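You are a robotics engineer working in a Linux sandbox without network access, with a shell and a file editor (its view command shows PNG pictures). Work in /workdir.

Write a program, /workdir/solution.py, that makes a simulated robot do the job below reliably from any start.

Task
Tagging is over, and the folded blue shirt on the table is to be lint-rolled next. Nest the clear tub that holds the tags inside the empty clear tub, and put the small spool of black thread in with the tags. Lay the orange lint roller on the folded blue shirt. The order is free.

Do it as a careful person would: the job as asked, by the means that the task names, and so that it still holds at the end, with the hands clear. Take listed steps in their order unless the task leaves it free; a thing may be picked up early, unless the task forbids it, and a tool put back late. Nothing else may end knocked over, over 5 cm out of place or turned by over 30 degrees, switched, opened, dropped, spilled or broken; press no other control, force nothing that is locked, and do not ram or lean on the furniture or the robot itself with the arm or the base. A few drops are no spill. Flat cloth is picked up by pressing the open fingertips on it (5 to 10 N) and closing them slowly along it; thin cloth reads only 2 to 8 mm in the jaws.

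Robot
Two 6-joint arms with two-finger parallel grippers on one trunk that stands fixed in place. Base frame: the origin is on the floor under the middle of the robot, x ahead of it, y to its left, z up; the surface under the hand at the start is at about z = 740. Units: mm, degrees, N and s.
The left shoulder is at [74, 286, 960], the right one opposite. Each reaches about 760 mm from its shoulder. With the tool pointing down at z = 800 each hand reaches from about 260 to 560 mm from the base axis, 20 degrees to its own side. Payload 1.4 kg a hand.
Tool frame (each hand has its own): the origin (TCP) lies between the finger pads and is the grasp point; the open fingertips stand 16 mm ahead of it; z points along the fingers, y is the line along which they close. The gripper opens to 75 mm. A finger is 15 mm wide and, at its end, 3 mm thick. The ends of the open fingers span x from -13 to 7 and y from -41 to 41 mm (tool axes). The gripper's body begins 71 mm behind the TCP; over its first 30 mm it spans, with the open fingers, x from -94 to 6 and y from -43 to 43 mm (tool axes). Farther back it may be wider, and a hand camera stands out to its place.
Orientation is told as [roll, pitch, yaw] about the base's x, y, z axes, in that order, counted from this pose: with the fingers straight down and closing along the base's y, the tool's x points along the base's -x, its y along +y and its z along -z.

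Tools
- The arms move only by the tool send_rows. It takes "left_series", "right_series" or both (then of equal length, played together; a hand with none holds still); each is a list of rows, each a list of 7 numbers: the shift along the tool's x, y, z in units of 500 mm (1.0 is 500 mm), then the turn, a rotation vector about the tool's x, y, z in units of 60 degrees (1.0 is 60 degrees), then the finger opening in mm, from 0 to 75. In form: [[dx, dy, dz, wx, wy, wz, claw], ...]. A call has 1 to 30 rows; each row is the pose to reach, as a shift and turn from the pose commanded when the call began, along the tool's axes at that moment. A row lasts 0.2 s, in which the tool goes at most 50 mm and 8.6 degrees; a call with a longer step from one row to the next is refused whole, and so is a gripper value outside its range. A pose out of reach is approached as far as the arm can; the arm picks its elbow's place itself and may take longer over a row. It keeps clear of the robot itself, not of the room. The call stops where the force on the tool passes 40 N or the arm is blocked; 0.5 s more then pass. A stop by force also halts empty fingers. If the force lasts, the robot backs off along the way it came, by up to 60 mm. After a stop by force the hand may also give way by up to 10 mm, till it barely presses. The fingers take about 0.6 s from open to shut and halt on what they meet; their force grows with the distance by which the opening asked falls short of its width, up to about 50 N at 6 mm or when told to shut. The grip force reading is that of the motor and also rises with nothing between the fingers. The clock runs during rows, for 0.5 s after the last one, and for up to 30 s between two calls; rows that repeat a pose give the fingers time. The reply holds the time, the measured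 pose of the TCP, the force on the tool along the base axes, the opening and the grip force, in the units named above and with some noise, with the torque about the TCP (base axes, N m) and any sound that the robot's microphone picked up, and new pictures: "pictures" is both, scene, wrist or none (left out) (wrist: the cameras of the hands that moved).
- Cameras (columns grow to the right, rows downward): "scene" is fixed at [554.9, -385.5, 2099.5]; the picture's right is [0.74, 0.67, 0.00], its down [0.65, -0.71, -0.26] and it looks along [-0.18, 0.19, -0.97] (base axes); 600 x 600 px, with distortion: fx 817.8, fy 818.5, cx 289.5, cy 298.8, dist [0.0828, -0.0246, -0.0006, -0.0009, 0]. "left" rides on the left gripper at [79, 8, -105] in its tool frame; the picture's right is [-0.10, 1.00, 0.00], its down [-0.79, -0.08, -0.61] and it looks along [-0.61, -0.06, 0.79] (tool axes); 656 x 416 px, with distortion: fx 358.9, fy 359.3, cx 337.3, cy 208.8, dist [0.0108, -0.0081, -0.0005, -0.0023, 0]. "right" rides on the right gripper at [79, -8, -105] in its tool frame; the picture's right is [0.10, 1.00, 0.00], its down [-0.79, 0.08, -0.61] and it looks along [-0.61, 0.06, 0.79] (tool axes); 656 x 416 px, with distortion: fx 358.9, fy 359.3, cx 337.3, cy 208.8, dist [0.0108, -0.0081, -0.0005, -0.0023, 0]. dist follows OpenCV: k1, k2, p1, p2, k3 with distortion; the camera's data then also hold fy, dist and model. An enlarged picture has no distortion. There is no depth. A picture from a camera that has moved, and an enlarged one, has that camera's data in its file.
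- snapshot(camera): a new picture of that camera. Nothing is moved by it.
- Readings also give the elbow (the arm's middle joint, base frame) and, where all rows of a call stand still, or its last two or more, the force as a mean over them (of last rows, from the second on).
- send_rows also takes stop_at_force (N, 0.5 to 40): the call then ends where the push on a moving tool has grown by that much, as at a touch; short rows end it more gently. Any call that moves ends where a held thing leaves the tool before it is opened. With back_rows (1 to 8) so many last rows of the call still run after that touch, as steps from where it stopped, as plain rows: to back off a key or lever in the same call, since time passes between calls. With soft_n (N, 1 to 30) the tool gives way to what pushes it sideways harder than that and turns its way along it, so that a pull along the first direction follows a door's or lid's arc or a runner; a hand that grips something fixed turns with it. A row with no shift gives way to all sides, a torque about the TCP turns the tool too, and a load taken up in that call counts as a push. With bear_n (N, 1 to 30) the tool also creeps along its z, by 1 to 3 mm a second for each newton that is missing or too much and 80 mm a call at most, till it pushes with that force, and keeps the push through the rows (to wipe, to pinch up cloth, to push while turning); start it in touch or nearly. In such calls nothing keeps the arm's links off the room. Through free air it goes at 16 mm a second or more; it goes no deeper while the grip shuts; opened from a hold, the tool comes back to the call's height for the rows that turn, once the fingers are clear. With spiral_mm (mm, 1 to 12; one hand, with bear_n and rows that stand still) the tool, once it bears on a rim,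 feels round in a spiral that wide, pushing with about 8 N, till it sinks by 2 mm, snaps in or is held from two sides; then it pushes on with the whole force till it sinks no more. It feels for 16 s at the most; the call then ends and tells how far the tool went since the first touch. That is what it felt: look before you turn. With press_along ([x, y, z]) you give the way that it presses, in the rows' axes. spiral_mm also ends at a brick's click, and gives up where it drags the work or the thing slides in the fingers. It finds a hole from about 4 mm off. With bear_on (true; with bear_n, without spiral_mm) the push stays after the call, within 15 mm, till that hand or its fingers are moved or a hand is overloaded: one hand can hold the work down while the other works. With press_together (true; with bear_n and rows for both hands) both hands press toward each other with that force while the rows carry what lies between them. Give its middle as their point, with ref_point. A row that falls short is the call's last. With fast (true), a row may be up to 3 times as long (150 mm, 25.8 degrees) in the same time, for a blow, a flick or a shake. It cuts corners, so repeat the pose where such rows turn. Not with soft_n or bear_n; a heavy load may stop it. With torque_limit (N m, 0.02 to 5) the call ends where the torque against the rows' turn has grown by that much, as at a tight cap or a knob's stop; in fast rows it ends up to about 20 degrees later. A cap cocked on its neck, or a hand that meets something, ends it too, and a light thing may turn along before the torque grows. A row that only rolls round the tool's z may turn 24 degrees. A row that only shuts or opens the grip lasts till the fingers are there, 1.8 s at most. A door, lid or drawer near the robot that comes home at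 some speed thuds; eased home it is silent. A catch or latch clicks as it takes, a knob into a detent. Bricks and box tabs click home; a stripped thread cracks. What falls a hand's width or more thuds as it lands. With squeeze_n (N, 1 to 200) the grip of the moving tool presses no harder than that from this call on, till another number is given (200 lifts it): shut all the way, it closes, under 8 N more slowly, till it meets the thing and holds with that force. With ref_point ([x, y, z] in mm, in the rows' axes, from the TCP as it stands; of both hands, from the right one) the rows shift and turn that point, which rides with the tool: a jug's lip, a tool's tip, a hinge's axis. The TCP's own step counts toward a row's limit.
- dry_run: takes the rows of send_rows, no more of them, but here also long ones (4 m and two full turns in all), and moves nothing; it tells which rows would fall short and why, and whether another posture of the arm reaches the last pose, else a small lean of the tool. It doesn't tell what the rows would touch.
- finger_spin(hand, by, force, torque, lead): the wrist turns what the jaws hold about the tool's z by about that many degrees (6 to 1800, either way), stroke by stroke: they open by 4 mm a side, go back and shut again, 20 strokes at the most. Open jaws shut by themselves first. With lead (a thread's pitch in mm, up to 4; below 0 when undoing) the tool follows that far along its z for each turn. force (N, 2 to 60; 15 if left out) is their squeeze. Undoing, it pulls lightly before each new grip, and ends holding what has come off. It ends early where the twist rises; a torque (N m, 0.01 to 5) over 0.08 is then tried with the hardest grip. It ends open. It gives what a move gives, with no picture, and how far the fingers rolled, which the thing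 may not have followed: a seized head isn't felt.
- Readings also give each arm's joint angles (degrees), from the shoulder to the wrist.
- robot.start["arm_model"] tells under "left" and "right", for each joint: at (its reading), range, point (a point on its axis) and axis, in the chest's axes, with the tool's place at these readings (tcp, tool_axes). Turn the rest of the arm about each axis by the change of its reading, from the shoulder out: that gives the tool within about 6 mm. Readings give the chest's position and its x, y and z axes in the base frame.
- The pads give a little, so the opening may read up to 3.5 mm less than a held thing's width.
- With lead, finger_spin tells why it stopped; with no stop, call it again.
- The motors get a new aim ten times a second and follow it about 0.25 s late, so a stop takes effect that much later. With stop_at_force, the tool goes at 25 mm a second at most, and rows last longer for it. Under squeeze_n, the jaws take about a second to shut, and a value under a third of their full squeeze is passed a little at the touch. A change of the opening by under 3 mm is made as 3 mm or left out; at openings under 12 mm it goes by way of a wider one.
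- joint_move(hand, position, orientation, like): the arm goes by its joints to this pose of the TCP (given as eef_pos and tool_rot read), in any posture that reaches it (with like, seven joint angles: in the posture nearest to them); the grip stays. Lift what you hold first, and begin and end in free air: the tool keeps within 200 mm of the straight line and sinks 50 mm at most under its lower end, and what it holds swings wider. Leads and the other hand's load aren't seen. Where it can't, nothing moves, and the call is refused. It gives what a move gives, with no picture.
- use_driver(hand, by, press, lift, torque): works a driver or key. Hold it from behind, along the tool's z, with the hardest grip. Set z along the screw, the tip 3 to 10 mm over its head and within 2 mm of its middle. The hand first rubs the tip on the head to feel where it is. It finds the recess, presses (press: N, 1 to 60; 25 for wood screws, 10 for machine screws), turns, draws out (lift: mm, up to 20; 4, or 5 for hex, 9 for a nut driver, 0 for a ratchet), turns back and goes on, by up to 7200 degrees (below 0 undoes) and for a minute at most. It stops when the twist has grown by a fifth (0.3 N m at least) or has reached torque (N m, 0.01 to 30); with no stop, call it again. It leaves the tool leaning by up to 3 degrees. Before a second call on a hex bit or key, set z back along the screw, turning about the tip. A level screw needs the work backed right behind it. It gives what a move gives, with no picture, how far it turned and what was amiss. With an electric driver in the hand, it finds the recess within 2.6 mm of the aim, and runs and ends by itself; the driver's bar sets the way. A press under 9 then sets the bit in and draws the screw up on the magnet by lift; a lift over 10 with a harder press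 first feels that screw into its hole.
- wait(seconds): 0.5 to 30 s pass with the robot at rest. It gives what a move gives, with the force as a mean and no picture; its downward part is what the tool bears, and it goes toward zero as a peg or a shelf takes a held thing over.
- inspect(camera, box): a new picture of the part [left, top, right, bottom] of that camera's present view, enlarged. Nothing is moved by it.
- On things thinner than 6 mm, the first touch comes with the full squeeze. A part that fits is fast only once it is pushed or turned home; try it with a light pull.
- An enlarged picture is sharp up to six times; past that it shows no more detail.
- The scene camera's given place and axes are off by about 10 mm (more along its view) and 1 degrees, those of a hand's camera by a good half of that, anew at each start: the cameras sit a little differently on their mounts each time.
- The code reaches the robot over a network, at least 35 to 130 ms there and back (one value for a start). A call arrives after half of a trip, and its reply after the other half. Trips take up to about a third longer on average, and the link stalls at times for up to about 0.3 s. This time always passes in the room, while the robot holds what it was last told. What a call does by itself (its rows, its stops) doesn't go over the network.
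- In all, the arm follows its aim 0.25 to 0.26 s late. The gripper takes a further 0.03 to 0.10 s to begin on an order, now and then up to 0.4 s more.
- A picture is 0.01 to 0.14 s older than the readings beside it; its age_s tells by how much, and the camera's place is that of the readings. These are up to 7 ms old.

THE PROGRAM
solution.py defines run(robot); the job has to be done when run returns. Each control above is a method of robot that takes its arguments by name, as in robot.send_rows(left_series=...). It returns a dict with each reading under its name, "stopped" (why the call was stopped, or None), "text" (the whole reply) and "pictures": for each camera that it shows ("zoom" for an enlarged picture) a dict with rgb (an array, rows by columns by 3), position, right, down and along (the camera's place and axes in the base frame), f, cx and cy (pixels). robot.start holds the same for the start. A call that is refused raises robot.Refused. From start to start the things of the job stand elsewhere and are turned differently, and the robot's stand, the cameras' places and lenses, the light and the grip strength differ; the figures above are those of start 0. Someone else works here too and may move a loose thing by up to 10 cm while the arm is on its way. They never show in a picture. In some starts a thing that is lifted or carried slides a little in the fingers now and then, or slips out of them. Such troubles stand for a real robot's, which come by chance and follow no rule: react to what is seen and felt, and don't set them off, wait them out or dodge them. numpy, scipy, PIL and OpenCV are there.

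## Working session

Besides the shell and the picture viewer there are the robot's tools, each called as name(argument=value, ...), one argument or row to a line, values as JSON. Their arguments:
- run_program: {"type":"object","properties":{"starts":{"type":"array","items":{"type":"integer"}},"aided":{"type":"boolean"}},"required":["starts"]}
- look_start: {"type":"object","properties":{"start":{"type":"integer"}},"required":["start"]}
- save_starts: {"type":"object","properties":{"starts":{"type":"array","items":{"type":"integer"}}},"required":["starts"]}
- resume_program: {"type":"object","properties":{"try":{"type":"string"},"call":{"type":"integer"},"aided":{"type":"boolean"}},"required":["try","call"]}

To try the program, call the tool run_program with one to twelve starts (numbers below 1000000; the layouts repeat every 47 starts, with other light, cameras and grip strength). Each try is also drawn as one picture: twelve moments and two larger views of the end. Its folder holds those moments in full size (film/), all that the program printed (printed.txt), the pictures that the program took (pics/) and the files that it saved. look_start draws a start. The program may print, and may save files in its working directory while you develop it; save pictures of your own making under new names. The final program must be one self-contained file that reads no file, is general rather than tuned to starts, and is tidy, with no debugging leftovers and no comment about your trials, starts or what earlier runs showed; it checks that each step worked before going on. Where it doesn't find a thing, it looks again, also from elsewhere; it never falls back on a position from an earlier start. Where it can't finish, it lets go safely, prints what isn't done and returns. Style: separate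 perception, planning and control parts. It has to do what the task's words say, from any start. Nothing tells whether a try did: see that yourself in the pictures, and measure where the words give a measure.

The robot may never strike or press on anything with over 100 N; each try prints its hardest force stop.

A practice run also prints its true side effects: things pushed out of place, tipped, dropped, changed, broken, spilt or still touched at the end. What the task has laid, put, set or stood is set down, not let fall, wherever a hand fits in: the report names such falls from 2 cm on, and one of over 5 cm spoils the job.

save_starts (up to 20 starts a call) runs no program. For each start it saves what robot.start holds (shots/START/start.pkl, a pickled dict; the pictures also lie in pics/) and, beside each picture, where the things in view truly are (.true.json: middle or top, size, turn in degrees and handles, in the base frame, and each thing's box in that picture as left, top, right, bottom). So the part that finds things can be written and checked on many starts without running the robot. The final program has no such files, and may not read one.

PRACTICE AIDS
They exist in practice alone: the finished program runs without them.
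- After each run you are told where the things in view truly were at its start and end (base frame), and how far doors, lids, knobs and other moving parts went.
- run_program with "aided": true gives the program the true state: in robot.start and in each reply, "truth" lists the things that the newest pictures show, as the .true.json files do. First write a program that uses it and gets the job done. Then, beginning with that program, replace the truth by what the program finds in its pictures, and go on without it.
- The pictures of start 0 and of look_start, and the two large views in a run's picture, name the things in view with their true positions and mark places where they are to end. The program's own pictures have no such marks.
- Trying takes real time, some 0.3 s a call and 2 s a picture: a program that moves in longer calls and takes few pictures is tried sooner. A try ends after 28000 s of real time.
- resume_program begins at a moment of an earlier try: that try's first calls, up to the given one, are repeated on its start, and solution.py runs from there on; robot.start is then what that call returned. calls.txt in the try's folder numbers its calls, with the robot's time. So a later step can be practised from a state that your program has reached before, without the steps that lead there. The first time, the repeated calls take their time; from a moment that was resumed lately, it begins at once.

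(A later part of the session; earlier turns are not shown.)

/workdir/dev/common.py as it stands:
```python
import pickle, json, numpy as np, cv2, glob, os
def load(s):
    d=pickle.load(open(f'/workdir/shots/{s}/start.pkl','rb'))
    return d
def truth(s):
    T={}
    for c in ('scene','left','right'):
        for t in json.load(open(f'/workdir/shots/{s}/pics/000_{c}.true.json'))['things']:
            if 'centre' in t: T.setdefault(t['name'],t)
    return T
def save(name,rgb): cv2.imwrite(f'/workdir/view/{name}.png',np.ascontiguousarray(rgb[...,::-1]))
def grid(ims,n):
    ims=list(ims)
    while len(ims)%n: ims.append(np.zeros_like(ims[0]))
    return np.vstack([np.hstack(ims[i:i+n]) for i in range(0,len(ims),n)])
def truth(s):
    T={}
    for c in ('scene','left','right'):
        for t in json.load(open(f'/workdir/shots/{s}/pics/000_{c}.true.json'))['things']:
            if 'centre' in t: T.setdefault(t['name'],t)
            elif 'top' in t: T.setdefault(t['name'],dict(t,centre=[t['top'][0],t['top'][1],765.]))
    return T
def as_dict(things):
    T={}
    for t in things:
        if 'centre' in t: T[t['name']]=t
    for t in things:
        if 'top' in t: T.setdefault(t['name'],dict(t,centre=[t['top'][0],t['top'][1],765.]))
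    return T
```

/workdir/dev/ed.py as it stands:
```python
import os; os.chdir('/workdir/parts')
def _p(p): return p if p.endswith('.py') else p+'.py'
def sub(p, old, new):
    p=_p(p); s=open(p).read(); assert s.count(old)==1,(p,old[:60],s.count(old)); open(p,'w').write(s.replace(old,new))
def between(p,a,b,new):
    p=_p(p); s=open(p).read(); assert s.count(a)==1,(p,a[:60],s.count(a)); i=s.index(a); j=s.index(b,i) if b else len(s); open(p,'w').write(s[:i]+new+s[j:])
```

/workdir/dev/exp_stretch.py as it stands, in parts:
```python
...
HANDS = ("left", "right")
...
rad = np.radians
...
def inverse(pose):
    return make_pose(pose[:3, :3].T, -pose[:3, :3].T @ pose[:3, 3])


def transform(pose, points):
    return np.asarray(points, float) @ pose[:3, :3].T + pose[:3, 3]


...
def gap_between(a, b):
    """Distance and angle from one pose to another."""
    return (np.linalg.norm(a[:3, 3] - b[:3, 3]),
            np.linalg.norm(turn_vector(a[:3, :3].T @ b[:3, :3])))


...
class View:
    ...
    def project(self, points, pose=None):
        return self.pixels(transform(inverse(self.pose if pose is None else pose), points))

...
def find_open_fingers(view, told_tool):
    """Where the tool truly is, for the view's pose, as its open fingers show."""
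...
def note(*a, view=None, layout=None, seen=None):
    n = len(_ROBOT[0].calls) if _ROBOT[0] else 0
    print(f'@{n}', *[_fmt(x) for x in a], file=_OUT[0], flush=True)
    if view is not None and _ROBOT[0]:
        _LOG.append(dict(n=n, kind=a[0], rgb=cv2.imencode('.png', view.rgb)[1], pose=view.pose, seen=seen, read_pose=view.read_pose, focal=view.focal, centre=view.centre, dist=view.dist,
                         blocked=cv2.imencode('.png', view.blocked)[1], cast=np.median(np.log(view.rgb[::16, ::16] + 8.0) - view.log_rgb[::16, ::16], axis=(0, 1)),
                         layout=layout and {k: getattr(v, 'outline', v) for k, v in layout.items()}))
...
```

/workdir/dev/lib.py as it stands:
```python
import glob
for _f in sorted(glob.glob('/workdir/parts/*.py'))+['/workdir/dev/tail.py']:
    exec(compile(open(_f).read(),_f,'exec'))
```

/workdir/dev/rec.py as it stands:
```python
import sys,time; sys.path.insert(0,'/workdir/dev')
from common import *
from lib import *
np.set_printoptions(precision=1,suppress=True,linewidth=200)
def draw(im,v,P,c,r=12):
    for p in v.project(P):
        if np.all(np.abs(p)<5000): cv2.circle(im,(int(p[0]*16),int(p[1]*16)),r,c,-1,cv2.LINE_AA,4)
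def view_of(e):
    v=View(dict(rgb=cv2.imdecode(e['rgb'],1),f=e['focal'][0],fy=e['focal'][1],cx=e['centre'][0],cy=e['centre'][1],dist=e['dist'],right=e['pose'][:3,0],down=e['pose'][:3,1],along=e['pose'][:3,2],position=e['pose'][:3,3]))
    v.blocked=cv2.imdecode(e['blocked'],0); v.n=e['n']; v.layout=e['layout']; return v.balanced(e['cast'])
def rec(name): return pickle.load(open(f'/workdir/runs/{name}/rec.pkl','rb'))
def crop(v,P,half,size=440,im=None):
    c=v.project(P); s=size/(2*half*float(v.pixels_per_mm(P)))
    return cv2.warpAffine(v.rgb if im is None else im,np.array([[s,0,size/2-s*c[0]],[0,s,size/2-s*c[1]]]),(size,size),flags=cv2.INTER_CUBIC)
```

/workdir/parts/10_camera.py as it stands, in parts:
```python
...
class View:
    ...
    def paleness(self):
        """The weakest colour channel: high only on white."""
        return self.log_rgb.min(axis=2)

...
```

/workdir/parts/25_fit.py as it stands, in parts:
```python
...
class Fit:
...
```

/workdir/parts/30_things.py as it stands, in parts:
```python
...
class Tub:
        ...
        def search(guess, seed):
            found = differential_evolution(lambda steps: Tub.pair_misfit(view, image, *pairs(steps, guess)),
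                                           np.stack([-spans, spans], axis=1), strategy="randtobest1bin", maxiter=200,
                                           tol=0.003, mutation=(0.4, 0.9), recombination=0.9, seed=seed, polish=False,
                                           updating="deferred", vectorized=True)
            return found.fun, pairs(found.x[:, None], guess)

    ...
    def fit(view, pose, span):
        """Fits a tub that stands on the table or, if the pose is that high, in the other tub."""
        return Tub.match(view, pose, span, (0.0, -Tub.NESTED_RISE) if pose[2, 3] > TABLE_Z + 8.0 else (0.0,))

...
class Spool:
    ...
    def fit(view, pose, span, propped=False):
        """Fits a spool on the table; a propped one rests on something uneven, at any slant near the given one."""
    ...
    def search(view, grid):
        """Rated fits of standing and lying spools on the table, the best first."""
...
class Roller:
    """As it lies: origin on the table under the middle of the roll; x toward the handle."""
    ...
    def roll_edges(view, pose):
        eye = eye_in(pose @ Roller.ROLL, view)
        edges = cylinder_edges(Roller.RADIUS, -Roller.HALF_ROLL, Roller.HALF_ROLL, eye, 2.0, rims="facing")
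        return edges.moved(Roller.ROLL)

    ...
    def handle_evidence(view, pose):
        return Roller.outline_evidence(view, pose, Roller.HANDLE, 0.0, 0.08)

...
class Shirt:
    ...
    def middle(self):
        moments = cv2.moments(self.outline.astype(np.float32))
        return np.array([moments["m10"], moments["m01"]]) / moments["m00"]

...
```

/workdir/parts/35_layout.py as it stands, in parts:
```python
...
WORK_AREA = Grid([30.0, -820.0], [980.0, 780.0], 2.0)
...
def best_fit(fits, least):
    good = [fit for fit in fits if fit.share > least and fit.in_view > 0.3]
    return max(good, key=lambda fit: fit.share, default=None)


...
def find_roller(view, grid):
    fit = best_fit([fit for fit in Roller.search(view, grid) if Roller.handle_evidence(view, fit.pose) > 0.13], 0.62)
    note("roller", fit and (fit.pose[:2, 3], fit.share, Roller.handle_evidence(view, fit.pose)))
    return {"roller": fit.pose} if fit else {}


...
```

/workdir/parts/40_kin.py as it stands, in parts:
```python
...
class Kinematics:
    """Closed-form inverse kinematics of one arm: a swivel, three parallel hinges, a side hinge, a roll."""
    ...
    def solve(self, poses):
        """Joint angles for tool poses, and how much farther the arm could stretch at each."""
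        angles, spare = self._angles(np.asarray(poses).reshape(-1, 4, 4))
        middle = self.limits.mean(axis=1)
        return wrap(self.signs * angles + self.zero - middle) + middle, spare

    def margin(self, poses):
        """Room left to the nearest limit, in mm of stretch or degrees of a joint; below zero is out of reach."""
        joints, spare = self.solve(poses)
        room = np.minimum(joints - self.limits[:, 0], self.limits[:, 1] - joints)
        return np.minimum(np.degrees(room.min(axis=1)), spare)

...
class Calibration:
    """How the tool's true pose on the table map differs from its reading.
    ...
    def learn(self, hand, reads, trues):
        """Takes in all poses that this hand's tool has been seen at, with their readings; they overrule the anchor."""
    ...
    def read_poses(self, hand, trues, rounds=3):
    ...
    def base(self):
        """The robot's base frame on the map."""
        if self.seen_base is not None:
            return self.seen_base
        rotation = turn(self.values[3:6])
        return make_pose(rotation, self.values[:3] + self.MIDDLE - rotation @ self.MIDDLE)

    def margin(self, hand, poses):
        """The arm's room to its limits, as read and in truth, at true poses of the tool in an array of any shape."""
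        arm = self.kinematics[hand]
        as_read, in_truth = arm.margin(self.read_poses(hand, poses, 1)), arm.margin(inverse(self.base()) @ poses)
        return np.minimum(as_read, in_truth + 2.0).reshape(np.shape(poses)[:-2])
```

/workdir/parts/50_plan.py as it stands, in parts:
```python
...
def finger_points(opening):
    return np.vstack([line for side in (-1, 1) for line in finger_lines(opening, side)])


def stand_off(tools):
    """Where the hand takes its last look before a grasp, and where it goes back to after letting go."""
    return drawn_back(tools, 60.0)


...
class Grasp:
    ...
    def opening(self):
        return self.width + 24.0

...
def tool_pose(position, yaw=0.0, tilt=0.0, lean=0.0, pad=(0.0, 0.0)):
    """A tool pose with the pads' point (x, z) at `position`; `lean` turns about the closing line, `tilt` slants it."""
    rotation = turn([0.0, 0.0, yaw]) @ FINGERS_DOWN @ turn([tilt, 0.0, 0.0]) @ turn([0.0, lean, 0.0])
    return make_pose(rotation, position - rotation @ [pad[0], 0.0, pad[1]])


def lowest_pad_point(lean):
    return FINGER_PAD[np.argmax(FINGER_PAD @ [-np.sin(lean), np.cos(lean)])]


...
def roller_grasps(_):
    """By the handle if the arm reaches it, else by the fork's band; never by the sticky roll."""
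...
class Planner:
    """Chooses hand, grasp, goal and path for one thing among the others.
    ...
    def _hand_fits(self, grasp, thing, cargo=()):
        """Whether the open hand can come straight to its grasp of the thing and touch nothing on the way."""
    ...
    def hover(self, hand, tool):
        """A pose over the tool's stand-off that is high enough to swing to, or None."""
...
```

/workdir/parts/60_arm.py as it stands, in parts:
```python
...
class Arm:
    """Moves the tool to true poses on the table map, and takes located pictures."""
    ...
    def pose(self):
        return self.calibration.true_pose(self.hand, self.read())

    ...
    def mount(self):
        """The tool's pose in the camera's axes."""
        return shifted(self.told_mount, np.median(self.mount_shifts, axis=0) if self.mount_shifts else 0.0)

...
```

```bash
cd /workdir; tail -60 runs/038_start44/calls.txt | cut -c1-110; ls runs/038_start44/pics | tail -70 | tr '\n' ' '
```

```text
129 240.9 s inspect
130 241.1 s inspect
131 241.2 s inspect
132 241.3 s inspect
133 241.5 s inspect
134 259.9 s inspect
135 260.1 s inspect
136 260.2 s inspect
137 260.4 s inspect
138 260.5 s inspect
139 260.7 s inspect
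140 260.8 s inspect
141 261.0 s inspect
142 261.1 s inspect
143 281.9 s joint_move
144 283.4 s wait
145 284.5 s wait
146 284.7 s snapshot
147 287.1 s joint_move
148 289.5 s wait
149 290.6 s wait
150 290.8 s snapshot
151 293.2 s joint_move
152 295.6 s wait
153 296.7 s wait
154 296.9 s snapshot
155 299.1 s joint_move
156 301.4 s wait
157 302.5 s wait
158 302.7 s snapshot
159 305.3 s joint_move
160 306.5 s wait
161 307.6 s wait
162 307.8 s snapshot
163 310.1 s joint_move
164 311.9 s joint_move
165 313.4 s wait
166 314.6 s wait
167 314.7 s snapshot
168 317.0 s joint_move
169 319.6 s wait
170 320.7 s wait
171 320.8 s snapshot
172 323.2 s joint_move
173 325.6 s wait
174 326.8 s wait
175 326.9 s snapshot
176 329.1 s joint_move
177 331.8 s wait
178 332.9 s wait
179 333.1 s snapshot
180 335.5 s joint_move
181 338.2 s wait
182 339.3 s wait
183 339.5 s snapshot
184 341.4 s joint_move
185 343.7 s wait
186 344.9 s wait
187 345.0 s snapshot
188 347.1 s joint_move
113_zoom.json 113_zoom.png 114_zoom.json 114_zoom.png 115_zoom.json 115_zoom.png 120_right.json 120_right.png 124_right.json 124_right.png 132_right.json 132_right.png 145_zoom.json 145_zoom.png 146_zoom.json 146_zoom.png 147_zoom.json 147_zoom.png 148_zoom.json 148_zoom.png 149_zoom.json 149_zoom.png 150_zoom.json 150_zoom.png 151_zoom.json 151_zoom.png 152_zoom.json 152_zoom.png 153_zoom.json 153_zoom.png 154_zoom.json 154_zoom.png 156_zoom.json 156_zoom.png 157_zoom.json 157_zoom.png 158_zoom.json 158_zoom.png 159_zoom.json 159_zoom.png 160_zoom.json 160_zoom.png 161_zoom.json 161_zoom.png 162_zoom.json 162_zoom.png 163_zoom.json 163_zoom.png 168_right.json 168_right.png 172_right.json 172_right.png 177_right.json 177_right.png 181_right.json 181_right.png 185_right.json 185_right.png 191_left.json 191_left.png 195_left.json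 195_left.png 199_left.json 199_left.png 204_left.json 204_left.png 208_left.json 208_left.png 212_left.json 212_left.png 
```

```bash
cd /workdir; for d in runs/0[23][0-9]_start* runs/040*; do [ -f $d/log.txt ] && echo "$(basename $d) $(grep -E '^@[0-9]+ roller' $d/log.txt | tail -1 | awk '{print $(NF-1), $NF}')"; done | sort -k2 | head -24 | tr '\n' ';'; cat > dev/t111.py <<'EOF'
from rec import *
st,calls,LOG=rec('040_start44')
e=[e for e in LOG if e['kind']=='layout'][-1]; v=view_of(e); P=e['layout']['roller']
im=v.rgb.copy(); E=Roller.roll_edges(v,P); draw(im,v,transform(P,E.points),(255,0,0),8)
pal=v.paleness(); g=np.dstack([np.clip((pal-3.5)*110,0,255).astype(np.uint8)]*3)
c=transform(P,[30,0,20])
save('t111',grid([crop(v,c,110),crop(v,c,110,im=im),crop(v,c,110,im=g)],3))
f=Roller.fit(v,P,9); print(f.share,f.in_view)
EOF
cd dev; python3 t111.py; cd ..; sed -n '/^class Fit/,$p' parts/25_fit.py; grep -n -A8 "def paleness" parts/10_camera.py
```

```text
040_start44 0.65 0.29);036_start180 0.76 0.29);031_start165 0.76 0.30);036_start176 0.76 0.30);029_start144 0.78 0.30);024_start73 0.79 0.30);020_start24 0.80 0.30);027_start95 0.81 0.30);020_start6 0.83 0.30);029_start147 0.83 0.30);023_start39 0.84 0.30);030_start154 0.84 0.30);031_start166 0.84 0.30);036_start143 0.84 0.30);029_start149 0.85 0.30);029_start153 0.85 0.30);031_start173 0.85 0.30);036_start155 0.85 0.30);030_start159 0.86 0.30);031_start170 0.87 0.29);023_start37 0.87 0.30);027_start132 0.87 0.30);028_start49 0.87 0.30);028_start74 0.87 0.30);0.5465116279069767 1.0
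class Fit:
    pose: np.ndarray
    share: float = 0.0      # of the edge points in view, the share that lies on an edge of the picture
    in_view: float = 0.0    # the share of the edge points that is in view


ON_TABLE = np.eye(6)[:, [0, 1, 5]]
UPRIGHT = np.eye(6)[:, [0, 1, 2, 5]]
FREE = np.eye(6)


def rounded_outline(half_x, half_y, radius, z, count):
    """Evenly spaced points of a rounded rectangle, with their outward normals."""
    core = np.array([half_x - radius, half_y - radius])
    angles = np.concatenate([np.linspace(k, k + 1, 24) for k in range(4)]) * np.pi / 2
    corners = np.repeat(core * [[1, 1], [-1, 1], [-1, -1], [1, -1]], 24, axis=0)
    path = corners + radius * np.stack([np.cos(angles), np.sin(angles)], axis=1)
    path, angles = np.vstack([path, path[:1]]), np.append(angles, 2 * np.pi)
    length = np.concatenate([[0.0], np.cumsum(np.linalg.norm(np.diff(path, axis=0), axis=1) + 1e-9)])
    at = (np.arange(count) + 0.5) / count * length[-1]
    angles = np.interp(at, length, angles)
    points = np.stack([np.interp(at, length, path[:, 0]), np.interp(at, length, path[:, 1]), np.full(count, z)], axis=1)
    return points, np.stack([np.cos(angles), np.sin(angles), np.zeros(count)], axis=1)


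def ring_edges(ring, count, pale_inside):
    points, outward = rounded_outline(*ring, count)
    return Edges(points, np.cross(UP, outward), -outward if pale_inside else outward)


def project_edges(view, edges, pose):
    """Pixels of the edge points, and their normals in the picture, pointing to the paler side."""
    pixels = view.project(transform(pose, edges.points))
    along = unit(view.project(transform(pose, edges.points + edges.along)) - pixels)
    paler = view.project(transform(pose, edges.points + edges.paler)) - pixels
    normals = np.stack([-along[:, 1], along[:, 0]], axis=1)
    return pixels, normals * np.sign(np.sum(normals * paler, axis=1))[:, None]


def evenly_seen(view, edges, pose, count):
    """So many of the edge points, spread evenly over the edges' length in the picture."""
    at, ahead = (view.project(transform(pose, points)) for points in (edges.points, edges.points + edges.along))
    lengths = np.cumsum(np.linalg.norm(ahead - at, axis=1) * view.sees(at))
    return edges.part(np.searchsorted(lengths, (np.arange(count) + 0.5) / count * lengths[-1]))


def find_edges(view, image, edges, pose, reach_mm, least):
    """For each edge point, how far along its normal the picture grows paler, and how sharply."""
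    pixels, normals = project_edges(view, edges, pose)
    scale = view.pixels_per_mm(transform(pose, edges.points))
    reach = np.maximum(reach_mm * scale, 2.0)
    offsets = reach[:, None] * np.linspace(-1, 1, 21)
    sideways = np.stack([-normals[:, 1], normals[:, 0]], axis=1)[:, None]
    spots = pixels[:, None] + offsets[..., None] * normals[:, None]
    half = np.clip(0.6 * scale, 1.0, 2.0)[:, None, None] * normals[:, None]
    rise = np.mean([sample(image, spots + side * sideways + half) - sample(image, spots + side * sideways - half)
                    for side in (-2.0, 0.0, 2.0)], axis=0)
    peaks = (rise[:, 1:-1] >= rise[:, :-2]) & (rise[:, 1:-1] > rise[:, 2:])
    liking = np.where(peaks, np.minimum(rise[:, 1:-1], 4 * least), 0.0) * (1 - 0.6 * np.linspace(-0.9, 0.9, 19) ** 2)
    index, best = np.arange(len(pixels)), 1 + np.argmax(liking, axis=1)
    before, at, after = (rise[index, best + k] for k in (-1, 0, 1))
    between = np.clip(0.5 * (after - before) / np.maximum(2 * at - before - after, 1e-6), -0.5, 0.5)
    visible = view.sees(pixels, 4) & view.sees(spots[:, 0]) & view.sees(spots[:, -1])
    found = visible & (liking.max(axis=1) > 0) & (at > least)
    return pixels, normals, offsets[index, best] + between * reach / 10, reach, visible, found


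def fit_edges(view, image, shape, pose, freedom=ON_TABLE, reaches=(4.0, 3.0, 2.0, 1.5, 1.5), least=0.05):
    """Moves the pose till the edges of `shape(pose)` lie on the image's.

    The columns of `freedom` are the steps that it may take; the shorter one is, the more it is held back.
    """
    steps = freedom.T * [1.0, 1.0, 1.0, 0.01, 0.01, 0.01]
    total = np.zeros(len(steps))
    for reach_mm in reaches:
        edges = shape(pose)
        pixels, normals, offsets, reach, _, found = find_edges(view, image, edges, pose, reach_mm, least)
        if found.sum() < 12:
            return Fit(pose)
        motions = [view.project(transform(stepped(pose, step), edges.points)) - pixels for step in steps]
        slopes = np.sum(np.array(motions) * normals, axis=2).T[found]
        change, weight = np.zeros(len(steps)), np.ones(len(slopes))
        for _ in range(4):
            weighted = slopes * weight[:, None]
            change = np.linalg.solve(weighted.T @ slopes + 0.05 * np.eye(len(steps)),
                                     weighted.T @ offsets[found] - 0.05 * total)
            weight = 1 / (1 + ((offsets[found] - slopes @ change) / (0.25 * reach[found])) ** 2) ** 1.5
        pose, total = stepped(pose, change @ steps), total + change
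    _, _, offsets, reach, visible, found = find_edges(view, image, shape(pose), pose, 1.5, least)
    close = found & (np.abs(offsets) < 0.6 * reach)
    return Fit(pose, close.sum() / max(visible.sum(), 1), visible.mean())


def edge_evidence(view, image, edges, poses, blur_px, cap):
    """For many poses at once: the mean capped rise of the image across the edges."""
    smooth = blur(image, blur_px)
    rises = np.dstack(np.gradient(smooth)[::-1]) * (2.5 * blur_px)
    scores = []
    for chunk in np.array_split(np.asarray(poses), max(1, len(poses) * len(edges.points) // 150000)):
        local = inverse(view.pose) @ chunk
        at, ahead, paler = (view.pixels(points @ local[:, :3, :3].transpose(0, 2, 1) + local[:, None, :3, 3])
                            for points in (edges.points, edges.points + edges.along, edges.points + edges.paler))
        normals = unit((ahead - at)[..., ::-1] * [-1, 1])
        normals *= np.sign(np.sum(normals * (paler - at), axis=-1, keepdims=True))
        rise = np.clip(np.sum(sample(rises, at) * normals, axis=-1) / cap, -0.5, 1.0)
        visible = view.sees(at)
        scores.append((rise * visible).sum(axis=1) / np.maximum(visible.sum(axis=1), 0.3 * len(edges.points)))
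    return np.concatenate(scores)


def poses_around(pose, shifts, turns=((0.0, 0.0, 0.0),)):
    """The pose with every combination of the given shifts and turns about its own origin."""
    shifts = np.asarray(shifts, float)
    poses = np.tile(np.eye(4), (len(turns), len(shifts), 1, 1))
    poses[:, :, :3, :3] = (turn(np.asarray(turns, float)) @ pose[:3, :3])[:, None]
    poses[:, :, :3, 3] = pose[:3, 3] + shifts
    return poses.reshape(-1, 4, 4)


def lattice(*axes):
    """All points of a lattice; each axis is given as (half range, step)."""
    values = [np.arange(-int(half / step), int(half / step) + 1) * step for half, step in axes]
    return np.array(list(itertools.product(*values)), float)

73:    def paleness(self):
74-        """The weakest colour channel: high only on white."""
75-        return self.log_rgb.min(axis=2)
76-
77-    def redness(self):
78-        return np.ascontiguousarray(self.log_rgb[..., 0])
79-
80-    def blueness(self):
81-        """Clear plastic raises this over any background but white."""
```

View /workdir/view/t111.png

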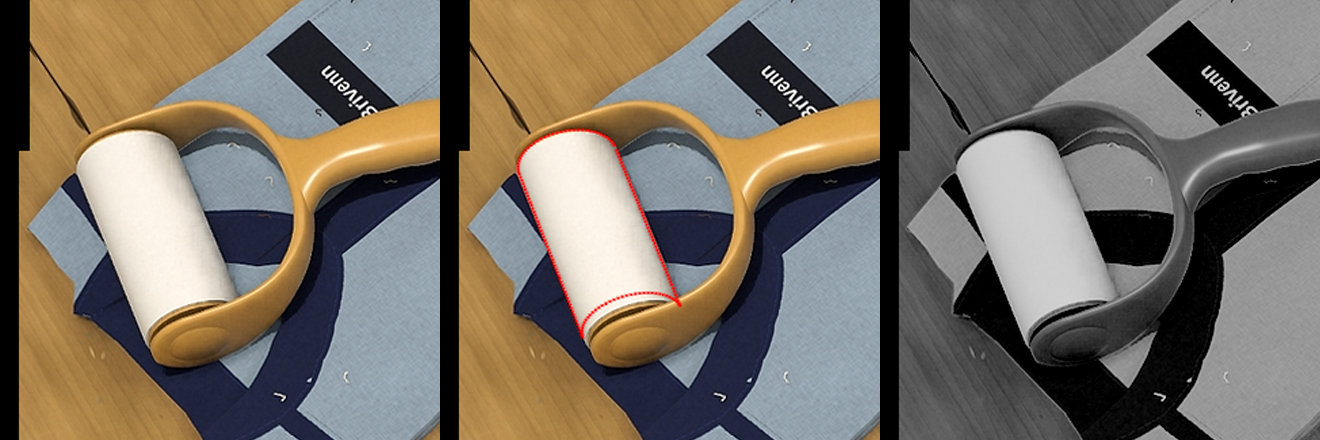

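```bash
cd /workdir; cat > dev/t112.py <<'EOF'
from rec import *
ims=[]
for r in ('040_start44','040_start41'):
  st,calls,LOG=rec(r)
  for e in [[e for e in LOG if e['kind']=='layout'][k] for k in (0,-1)][:2 if '44' in r else 1]:
    v=view_of(e); o=e['layout']['shirt']; im=v.rgb.copy()
    P=np.c_[o,np.full(len(o),744.)]; cv2.polylines(im,[v.project(P).astype(np.int32)],True,(255,0,0),2)
    m=np.append(Shirt(o).middle(),744); draw(im,v,m[None],(0,255,0),60)
    print(cv2.contourArea(o.astype(np.float32)))
    ims.append(crop(v,m,200,im=im))
save('t112',grid(ims,3))
EOF
cd dev; python3 t112.py
```

```text
65802.0
65436.0
62926.0
```

View /workdir/view/t112.png

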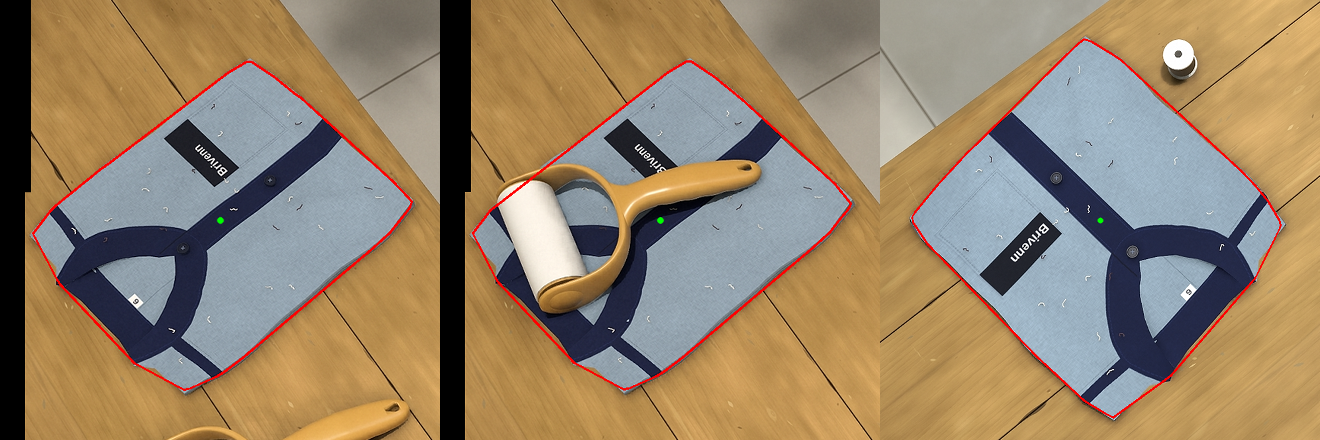

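```bash
cd /workdir; nproc; cat > dev/t113.py <<'EOF'
from rec import *
from multiprocessing import Pool
def f(r):
    try: st,calls,LOG=rec(r)
    except Exception: return []
    out=[]
    E=[e for e in LOG if e['kind']=='layout' and e.get('layout') and 'roller' in e['layout']]
    for e in E[-1:]:
        v=view_of(e); P=e['layout']['roller']
        for fit in Roller.search(v,WORK_AREA):
            if fit.in_view>0.3: out.append((r,gap_between(fit.pose,P)[0]<15,fit.share,Roller.handle_evidence(v,fit.pose),fit.pose[:2,3]))
    return out
R=sorted(os.path.basename(os.path.dirname(p)) for p in glob.glob('/workdir/runs/0[234]*/rec.pkl'))
with Pool(4) as p: A=sum(p.map(f,R),[])
T=[a for a in A if a[1]]; F=[a for a in A if not a[1]]
print(len(R),len(T),len(F))
for a in sorted(T,key=lambda a:a[2]+a[3])[:5]: print('true ',a[0],'%.2f %.2f'%a[2:4])
for a in sorted(F,key=lambda a:-a[2]-a[3])[:10]: print('false',a[0],'%.2f %.2f'%a[2:4],a[4])
for a in sorted(F,key=lambda a:-a[3])[:6]: print('false',a[0],'%.2f %.2f'%a[2:4],a[4])
EOF
cd dev; time python3 t113.py
```

```text
2
78 78 282
true  040_start44 0.65 0.29
true  036_start180 0.76 0.29
true  031_start165 0.76 0.30
true  036_start176 0.76 0.30
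true  029_start144 0.78 0.30
false 030_start160 0.93 0.11 [396.4 543.7]
false 030_start157 0.81 0.08 [527.3 569.7]
false 027_start103 0.66 0.18 [440.7 556.8]
false 031_start174 0.61 0.17 [ 782.6 -718.3]
false 024_start56 0.68 0.08 [278.6 439.2]
false 023_start37 0.57 0.19 [ 711.  -617.9]
false 031_start171 0.58 0.17 [ 700.  -665.9]
false 036_start171 0.58 0.16 [ 700.3 -665.9]
false 024_start73 0.64 0.10 [ 618.7 -656.8]
false 029_start148 0.56 0.18 [ 755.2 -676.9]
false 021_start30 0.47 0.26 [177.4 177.6]
false 023_start39 0.13 0.24 [247.7 199.4]
false 031_start172 0.06 0.22 [  71.3 -479.2]
false 029_start152 0.38 0.22 [275.6 388.1]
false 031_start173 0.41 0.22 [571.  528.7]
false 030_start162 0.42 0.21 [267.9 222.1]
real	1m3.891s
user	1m58.637s
sys	0m7.646s
```

```bash
cd /workdir; cat runs/0[234]*/log.txt | grep -E '^@[0-9]+ roller \(' | tr -d '()' | awk '{printf "%.2f %s %s\n", $(NF-1)+2*$NF, $(NF-1), $NF}' | sort -n | head -8 | tr '\n' ';'; echo; cat runs/0[234]*/log.txt | grep -E '^@[0-9]+ roller \(' | tr -d '()' | awk '{print $NF}' | sort -n | uniq -c | tr '\n' ';'; echo; sed -n '/^class Platform/,/^@dataclass/p' parts/30_things.py
```

```text
0.98 0.64 0.17;1.16 0.64 0.26;1.23 0.65 0.29;1.34 0.76 0.29;1.34 0.80 0.27;1.34 0.82 0.26;1.35 0.81 0.27;1.35 0.83 0.26;
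      1 0.17;      3 0.25;     35 0.26;     85 0.27;     74 0.28;     91 0.29;    118 0.30;
class Platform:
    """The dark slab that bears the robot's arms, in the base frame. It overhangs the table just higher than a tub."""

    MIDDLE, HALF, BOTTOM, TOP = np.array([41.5, 0.0]), np.array([120.5, 433.0]), 795.0, 860.0

    @staticmethod
    def edges(view, base):
        eye, parts = eye_in(base, view), []
        corners = Platform.MIDDLE + Platform.HALF * [[1, -1], [1, 1], [-1, 1], [-1, -1]]
        for start, end in zip(corners, np.roll(corners, -1, axis=0)):
            outward = np.cross(unit([*(end - start), 0.0]), UP)
            z = Platform.BOTTOM if (eye[:2] - start) @ outward[:2] > 0 else Platform.TOP
            parts.append(line_edges(np.array([[*start, z], [*end, z]]), outward, 6.0))
        return Edges.join(parts)

    @staticmethod
    def evenness(view, image, base):
        """How much of the slab's top near its front is of the same shade as its middle."""
        strip = lattice((10, 5), (400, 10), (0, 1)) + [*Platform.MIDDLE, Platform.TOP]
        front, middle = (view.project(transform(base, strip + [x, 0.0, 0.0])) for x in (102.0, 30.0))
        shown = view.sees(front) & view.sees(middle)
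        return np.sum(shown & (np.abs(sample(image, front) - sample(image, middle)) < 0.2)) / max(shown.sum(), 100)

    @staticmethod
    def search(view):
        """The robot's base frame as the slab's outline shows it, or None. The table's edge may look like its front."""
        def shape(at):
            return Platform.edges(view, at)

        def ends(at):
            edges = shape(at)
            return edges.part(np.abs(edges.paler[:, 1]) > 0.5)

        def fit_near(x):
            base = flat_pose(x, 0.0, 0.0, 0.0)
            base = settle(view, image, shape, base, lattice((16, 2), (0, 1), (0, 1)), yaw_turns(3, 0.25), 2.0, 0.3)
            base = settle(view, image, ends, base, lattice((0, 1), (70, 1), (0, 1)), yaw_turns(0, 1), 2.0, 0.3)
            return fit_edges(view, image, shape, base, ON_TABLE, (4.0, 3.0, 2.0, 2.0), 0.1)

        image = blur(view.lightness(), 0.7)
        fits = [fit_near(x) for x in (-50.0, -17.0, 17.0, 50.0)]
        note("platforms", [(fit.pose[:2, 3], fit.share, Platform.evenness(view, image, fit.pose)) for fit in fits])
        fit = max(fits, key=lambda fit: fit.share + Platform.evenness(view, image, fit.pose))
        ends_found = find_edges(view, image, ends(fit.pose), fit.pose, 5.0, 0.1)[-1].sum()
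        note("platform", fit.pose[:2, 3], np.degrees(yaw_of(fit.pose)), fit.share, fit.in_view, ends_found)
        return fit.pose if fit.share > 0.3 and ends_found > 12 else None


@dataclass
```

```bash
cd /workdir; grep -E '^@[0-9]+ roller \(.* 0.64 0.(17|26)' runs/0[234]*/log.txt; grep -B3 -A3 -E '^@[0-9]+ roller \(.* 0.64 0.17' runs/0[234]*/log.txt | cut -c1-300
```

```text
runs/020_start25/log.txt:@103 roller ([696.1 -240.9] 0.64 0.17)
runs/024_start51/log.txt:@102 roller ([592.9 -108.9] 0.64 0.26)
runs/020_start25/log.txt-@103 look right 0.83 [-0.1 0.5 0.2] 0.15 left 0.41 4
runs/020_start25/log.txt-@103 confirm roller [12.3 -9.8 0.0] 10.2 0.18 0.93
runs/020_start25/log.txt-@103 handle 0.11
runs/020_start25/log.txt:@103 roller ([696.1 -240.9] 0.64 0.17)
runs/020_start25/log.txt-@103 moved roller [82.0 5.6 0.0]
runs/020_start25/log.txt-@105 plan roller right Laying False 1.14 26.0 tilt 12.0 [591.2 -258.2 766.5] [552.2 -501.7 744.0] (819.0 819.0 819.0 819.0 819.0)
runs/020_start25/log.txt-@109 look right 0.85 [0.7 0.2 0.4] 0.19 left 0.53 5
```

```bash
cd /workdir; cat > /tmp/e1.py <<'EOF'
import sys; sys.path.insert(0,'/workdir/dev')
from ed import *
between('35_layout','def find_roller','    note("roller"','''def find_roller(view, grid):
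    """A clear handle makes up for a roll that fits less well, as one on the uneven shirt may."""
    fits = [(fit, Roller.handle_evidence(view, fit.pose)) for fit in Roller.search(view, grid)]
    fit = best_fit([Fit(fit.pose, fit.share + 1.5 * (handle - 0.17), fit.in_view) for fit, handle in fits
                    if handle > 0.13], 0.62)
''')
EOF
python3 /tmp/e1.py
cat > dev/recal.py <<'EOF'
from rec import *
def recal(r, upto=10**9):
    st,calls,LOG=rec(r)
    cal=Calibration({h:Kinematics(st,h) for h in HANDS}); arms={h:Arm(type('R',(),dict(start=st)),h,cal) for h in HANDS}
    k=0
    for e in LOG:
        if e['kind']!='look' or e['seen'] is None or e['n']>upto: continue
        name,kw,out=calls[e['n']-1]
        if name=='snapshot': h=kw['camera']
        else: continue
        a=arms[h]; v=view_of(e); v.read_pose=e['read_pose']; v.pose=e['read_pose']; v.blocked[:]=0
        read=v.read_pose@a.told_mount
        if calls[e['n']-2][2][h+'_finger_gap']>74.5 and len(a.mount_shifts)<4:
            f=find_open_fingers(v,read)
            if f.share>.75: a.mount_shifts.append((inverse(v.pose)@f.pose)[:3,3]-a.told_mount[:3,3])
        if np.allclose(e['seen'],e['pose'],atol=1e-6): continue
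        a.reads.append(read); a.cameras.append(e['seen'])
    for h,a in arms.items():
        if a.reads: cal.learn(h,np.array(a.reads),np.array(a.cameras)@a.mount())
    e=[e for e in LOG if e['kind']=='layout' and e['n']<=upto][-1]
    L={k:(Shirt(v) if k=='shirt' else v) for k,v in e['layout'].items()}
    return cal,L,view_of(e)
EOF
cat > dev/t114.py <<'EOF'
from recal import *
cal,L,v=recal('040_start41')
print(np.degrees(cal.values[22:28]), inverse(cal.base())@L['roller'])
P=Planner(cal,L,'roller',None)
G=roller_grasps(None); tools=L['roller']@np.array([g.tool for g in G])
h='right'; m=cal.margin(h,tools); lifted=tools.copy(); lifted[:,2,3]+=52
for i in np.argsort(-m)[:8]: print(G[i].width,'%.1f'%G[i].cost,cal.margin(h,[tools[i],lifted[i],stand_off(tools[i])]),tools[i][:3,2],P._hand_fits(G[i],L['roller']),P.hover(h,tools[i]) is not None, np.degrees(cal.kinematics[h].solve(cal.read_poses(h,tools[i]))[0]))
EOF
cd dev; python3 t114.py
```

```text
[ 0.5  0.9 -0.1 -3.1  0.8  1. ] [[   0.9   -0.4    0.   632.7]
 [   0.4    0.9   -0.  -149.1]
 [  -0.     0.     1.   735. ]
 [   0.     0.     0.     1. ]]
5.0 7.6 [-2.5 -5.9 23. ] [ 0.7 -0.3 -0.7] True True [[ 25.1  87.9  13.8  44.5 120.9  34.3]]
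5.0 6.8 [-3.6 -0.2 24.2] [ 0.6 -0.1 -0.8] True True [[ 22.6  86.4  13.8  47.3 107.3  23. ]]
5.0 6.1 [-10.2 -17.8   3.8] [ 0.5  0.  -0.8] True True [[20.7 85.3 13.8 53.6 97.4 13.2]]
26.0 6.5 [-13.1 -13.1 -14.9] [ 0.9 -0.2 -0.4] False False [[ 19.7  93.5  33.3  -6.9 118.6 131.2]]
5.0 6.8 [-16.8 -23.3  -5.4] [ 0.6 -0.2 -0.8] True True [[ 23.5  86.3  13.8  52.7 115.3  36.3]]
5.0 5.6 [-19.4 -19.5 -17.7] [ 0.4 -0.1 -0.9] True False [[  25.5   87.8   13.8   63.8  105.5 -137.4]]
26.0 5.4 [-20.7 -20.7 -24.1] [ 0.8 -0.4 -0.5] False False [[ 22.   99.4  13.8  18.1 128.9 138.8]]
26.0 5.6 [-23.3 -23.2 -24.8] [ 0.9 -0.1 -0.5] False False [[ 18.8  91.8  32.8   0.5 112.4 141.3]]
```

```bash
cd /workdir/dev; cat > t115.py <<'EOF'
from recal import *
cal,L,v=recal('040_start41')
P=Planner(cal,L,'roller',None); h='right'
rows=[]
F=Roller.FORK
for index,side,yaw,lean,tilt,z in itertools.product(np.arange(2,7.1,.5),(1,-1),(0,np.pi),rad(np.arange(-68,69,4)),rad([-12,0,12]),(23.,27.)):
    before,at,after=[np.array([np.interp(k,range(len(F)),F[:,j]) for j in (0,1)])*[1,side] for k in (index-1,index,index+1)]
    tool=tool_pose([*at,z],yaw+np.arctan2(*(after-before)[::-1]),tilt,lean,lowest_pad_point(lean))
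    g=Grasp(tool,5.0); f=transform(tool,finger_points(g.opening()))
    gap=np.maximum(np.hypot(f[:,0],f[:,2]-Roller.RADIUS)-Roller.RADIUS,np.abs(f[:,1])-Roller.HALF_ROLL).min()
    old=(np.hypot(f[:,0],f[:,2]-Roller.RADIUS)-Roller.RADIUS).min()
    if gap>3: rows.append((g,index,side,yaw,lean,tilt,z,gap,old))
tools=L['roller']@np.array([r[0].tool for r in rows]); lifted=tools.copy(); lifted[:,2,3]+=52
m=cal.margin(h,[tools,lifted,stand_off(tools)]).min(axis=0)
n=0
for i in np.argsort(-m):
    if m[i]<0: break
    if P._hand_fits(rows[i][0],L['roller']):
        print('m %.1f idx %.1f side %d yaw %.0f lean %.0f tilt %.0f z %.0f gap %.1f old %.1f'%(m[i],*rows[i][1:3],*np.degrees(rows[i][3:6]),*rows[i][6:])); n+=1
        if n>25: break
EOF
python3 t115.py; cat ../parts/28_hand.py | head -40
```

```text
m 42.1 idx 3.0 side 1 yaw 0 lean -52 tilt 12 z 27 gap 3.6 old 3.6
m 38.6 idx 2.5 side 1 yaw 0 lean -48 tilt 12 z 27 gap 3.3 old 3.2
m 30.4 idx 3.5 side 1 yaw 0 lean -48 tilt 0 z 27 gap 3.1 old 3.1
m 29.2 idx 3.5 side 1 yaw 0 lean -52 tilt 12 z 27 gap 5.5 old 5.5
m 26.4 idx 3.0 side 1 yaw 0 lean -48 tilt 12 z 27 gap 5.1 old 5.1
m 23.0 idx 3.0 side 1 yaw 0 lean -44 tilt 0 z 27 gap 3.2 old 3.2
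m 22.1 idx 2.5 side 1 yaw 0 lean -44 tilt 12 z 27 gap 4.8 old 4.8
m 20.8 idx 4.5 side 1 yaw 0 lean -52 tilt 0 z 27 gap 4.1 old 4.1
m 20.2 idx 4.0 side 1 yaw 0 lean -48 tilt 0 z 27 gap 4.5 old 4.5
m 15.0 idx 3.5 side 1 yaw 0 lean -44 tilt 0 z 27 gap 4.9 old 4.9
m 14.2 idx 4.0 side 1 yaw 0 lean -52 tilt 12 z 27 gap 7.2 old 7.2
m 14.2 idx 2.0 side 1 yaw 0 lean -40 tilt 12 z 27 gap 3.5 old 2.6
m 14.1 idx 3.5 side 1 yaw 0 lean -48 tilt 12 z 23 gap 4.3 old 4.3
m 13.6 idx 3.5 side 1 yaw 0 lean -48 tilt 12 z 27 gap 7.0 old 7.0
m 12.6 idx 4.0 side 1 yaw 0 lean -40 tilt -12 z 27 gap 3.3 old 3.3
m 11.8 idx 5.0 side 1 yaw 0 lean -44 tilt -12 z 27 gap 4.0 old 4.0
m 10.5 idx 3.0 side 1 yaw 0 lean -44 tilt 12 z 23 gap 3.9 old 3.9
m 9.9 idx 3.0 side 1 yaw 0 lean -44 tilt 12 z 27 gap 6.7 old 6.7
m 8.0 idx 5.5 side 1 yaw 0 lean -48 tilt -12 z 27 gap 3.1 old 3.1
m 8.0 idx 4.5 side 1 yaw 0 lean -48 tilt 0 z 23 gap 3.2 old 3.2
m 7.5 idx 4.5 side 1 yaw 0 lean -48 tilt 0 z 27 gap 6.0 old 6.0
m 7.2 idx 4.5 side 1 yaw 0 lean -40 tilt -12 z 27 gap 4.4 old 4.4
m 6.6 idx 3.0 side 1 yaw 0 lean -40 tilt 0 z 27 gap 4.7 old 4.7
m 6.1 idx 4.0 side 1 yaw 0 lean -44 tilt 0 z 23 gap 3.5 old 3.5
m 5.7 idx 2.5 side 1 yaw 0 lean -40 tilt 12 z 23 gap 3.4 old 3.4
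m 5.5 idx 4.0 side 1 yaw 0 lean -44 tilt 0 z 27 gap 6.5 old 6.5

# ======================================================================================
# Perception: the hand in its own camera
# ======================================================================================

# A finger, in tool axes: its back as (thickness, z) at x = 7, and the far edge of its pad as (x, z).
FINGER_BACK = np.array([[1.8, 15.0], [2.8, 10.0], [4.2, 3.0], [5.6, -5.0], [8.0, -13.0], [12.0, -23.0],
                        [16.5, -35.0], [20.5, -45.0], [22.7, -51.0], [23.0, -57.0]])
FINGER_PAD = np.array([[5.0, 17.0], [-5.0, 16.7], [-8.5, 15.3], [-18.0, 3.5], [-25.5, -9.0], [-32.0, -20.0],
                       [-37.0, -31.0]])
WIDE_OPEN = 75.0


def finger_lines(gap, side):
    back = np.stack([np.full(len(FINGER_BACK), 7.0), side * (gap / 2 + FINGER_BACK[:, 0]), FINGER_BACK[:, 1]], axis=1)
    pad = np.stack([FINGER_PAD[:, 0], np.full(len(FINGER_PAD), side * gap / 2), FINGER_PAD[:, 1]], axis=1)
    return back, pad


def line_edges(corners, paler, spacing):
    parts = []
    for start, end in zip(corners[:-1], corners[1:]):
        count = max(1, int(round(np.linalg.norm(end - start) / spacing)))
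        points = start + (np.arange(count)[:, None] + 0.5) / count * (end - start)
        parts.append(Edges(points, np.tile(unit(end - start), (count, 1)), np.tile(paler, (count, 1))))
    return Edges.join(parts)


def open_finger_edges():
    parts = []
    for side in (-1, 1):
        back, pad = finger_lines(WIDE_OPEN, side)
        parts += [line_edges(back[:-1], [0.0, side, 0.0], 1.5), line_edges(pad[:-1], [0.0, -side, 0.0], 1.5)]
    return Edges.join(parts)


def find_open_fingers(view, told_tool):
    """Where the tool truly is, for the view's pose, as its open fingers show."""
    edges, image = open_finger_edges(), view.redness()
    along = view.pose[:3, :3]
```

```bash
cd /workdir/dev; sed -i 's/rad(\[-12,0,12\]),(23.,27.)/[0.],(23.,27.,31.,34.)/; s/if gap>3:/if old>4:/' t115.py; python3 t115.py | head -16; cat ../parts/00_head.py | head -24; grep -n "cache" ../parts/*.py
```

```text
m 55.4 idx 3.5 side 1 yaw 0 lean -56 tilt 0 z 34 gap 5.0 old 5.0
m 52.9 idx 3.0 side 1 yaw 0 lean -52 tilt 0 z 34 gap 5.3 old 5.3
m 46.9 idx 4.0 side 1 yaw 0 lean -56 tilt 0 z 34 gap 6.3 old 6.3
m 45.2 idx 2.5 side 1 yaw 0 lean -48 tilt 0 z 34 gap 5.3 old 5.3
m 44.5 idx 3.5 side 1 yaw 0 lean -52 tilt 0 z 31 gap 4.4 old 4.4
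m 44.1 idx 3.5 side 1 yaw 0 lean -52 tilt 0 z 34 gap 6.8 old 6.8
m 38.2 idx 3.0 side 1 yaw 0 lean -48 tilt 0 z 31 gap 4.5 old 4.5
m 37.7 idx 3.0 side 1 yaw 0 lean -48 tilt 0 z 34 gap 6.8 old 6.8
m 34.5 idx 2.0 side 1 yaw 0 lean -44 tilt 0 z 34 gap 4.4 old 4.4
m 33.8 idx 4.0 side 1 yaw 0 lean -52 tilt 0 z 31 gap 5.8 old 5.8
m 33.4 idx 4.0 side 1 yaw 0 lean -52 tilt 0 z 34 gap 8.3 old 8.3
m 32.7 idx 4.5 side 1 yaw 0 lean -56 tilt 0 z 34 gap 7.6 old 7.6
m 29.8 idx 3.5 side 1 yaw 0 lean -48 tilt 0 z 31 gap 6.1 old 6.1
m 29.5 idx 2.5 side 1 yaw 0 lean -44 tilt 0 z 31 gap 4.4 old 4.4
m 29.4 idx 3.5 side 1 yaw 0 lean -48 tilt 0 z 34 gap 8.3 old 8.3
m 29.0 idx 2.5 side 1 yaw 0 lean -44 tilt 0 z 34 gap 6.5 old 6.5
"""Nest the tag tub in the empty tub, put the spool in with the tags, lay the lint roller on the shirt.

Units are mm, radians and N unless a name says otherwise. Poses are 4 x 4 matrices.
"""
import copy
import itertools
from dataclasses import dataclass

import cv2
import numpy as np
from scipy.ndimage import maximum_filter1d
from scipy.optimize import differential_evolution
from scipy.spatial.transform import Rotation

TABLE_Z = 740.0
HANDS = ("left", "right")
THINGS = ("tag tub", "empty tub", "spool", "roller", "shirt")
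UP = np.array([0.0, 0.0, 1.0])
FINGERS_DOWN = np.diag([-1.0, 1.0, -1.0])
rad = np.radians


# ======================================================================================
# Geometry
```

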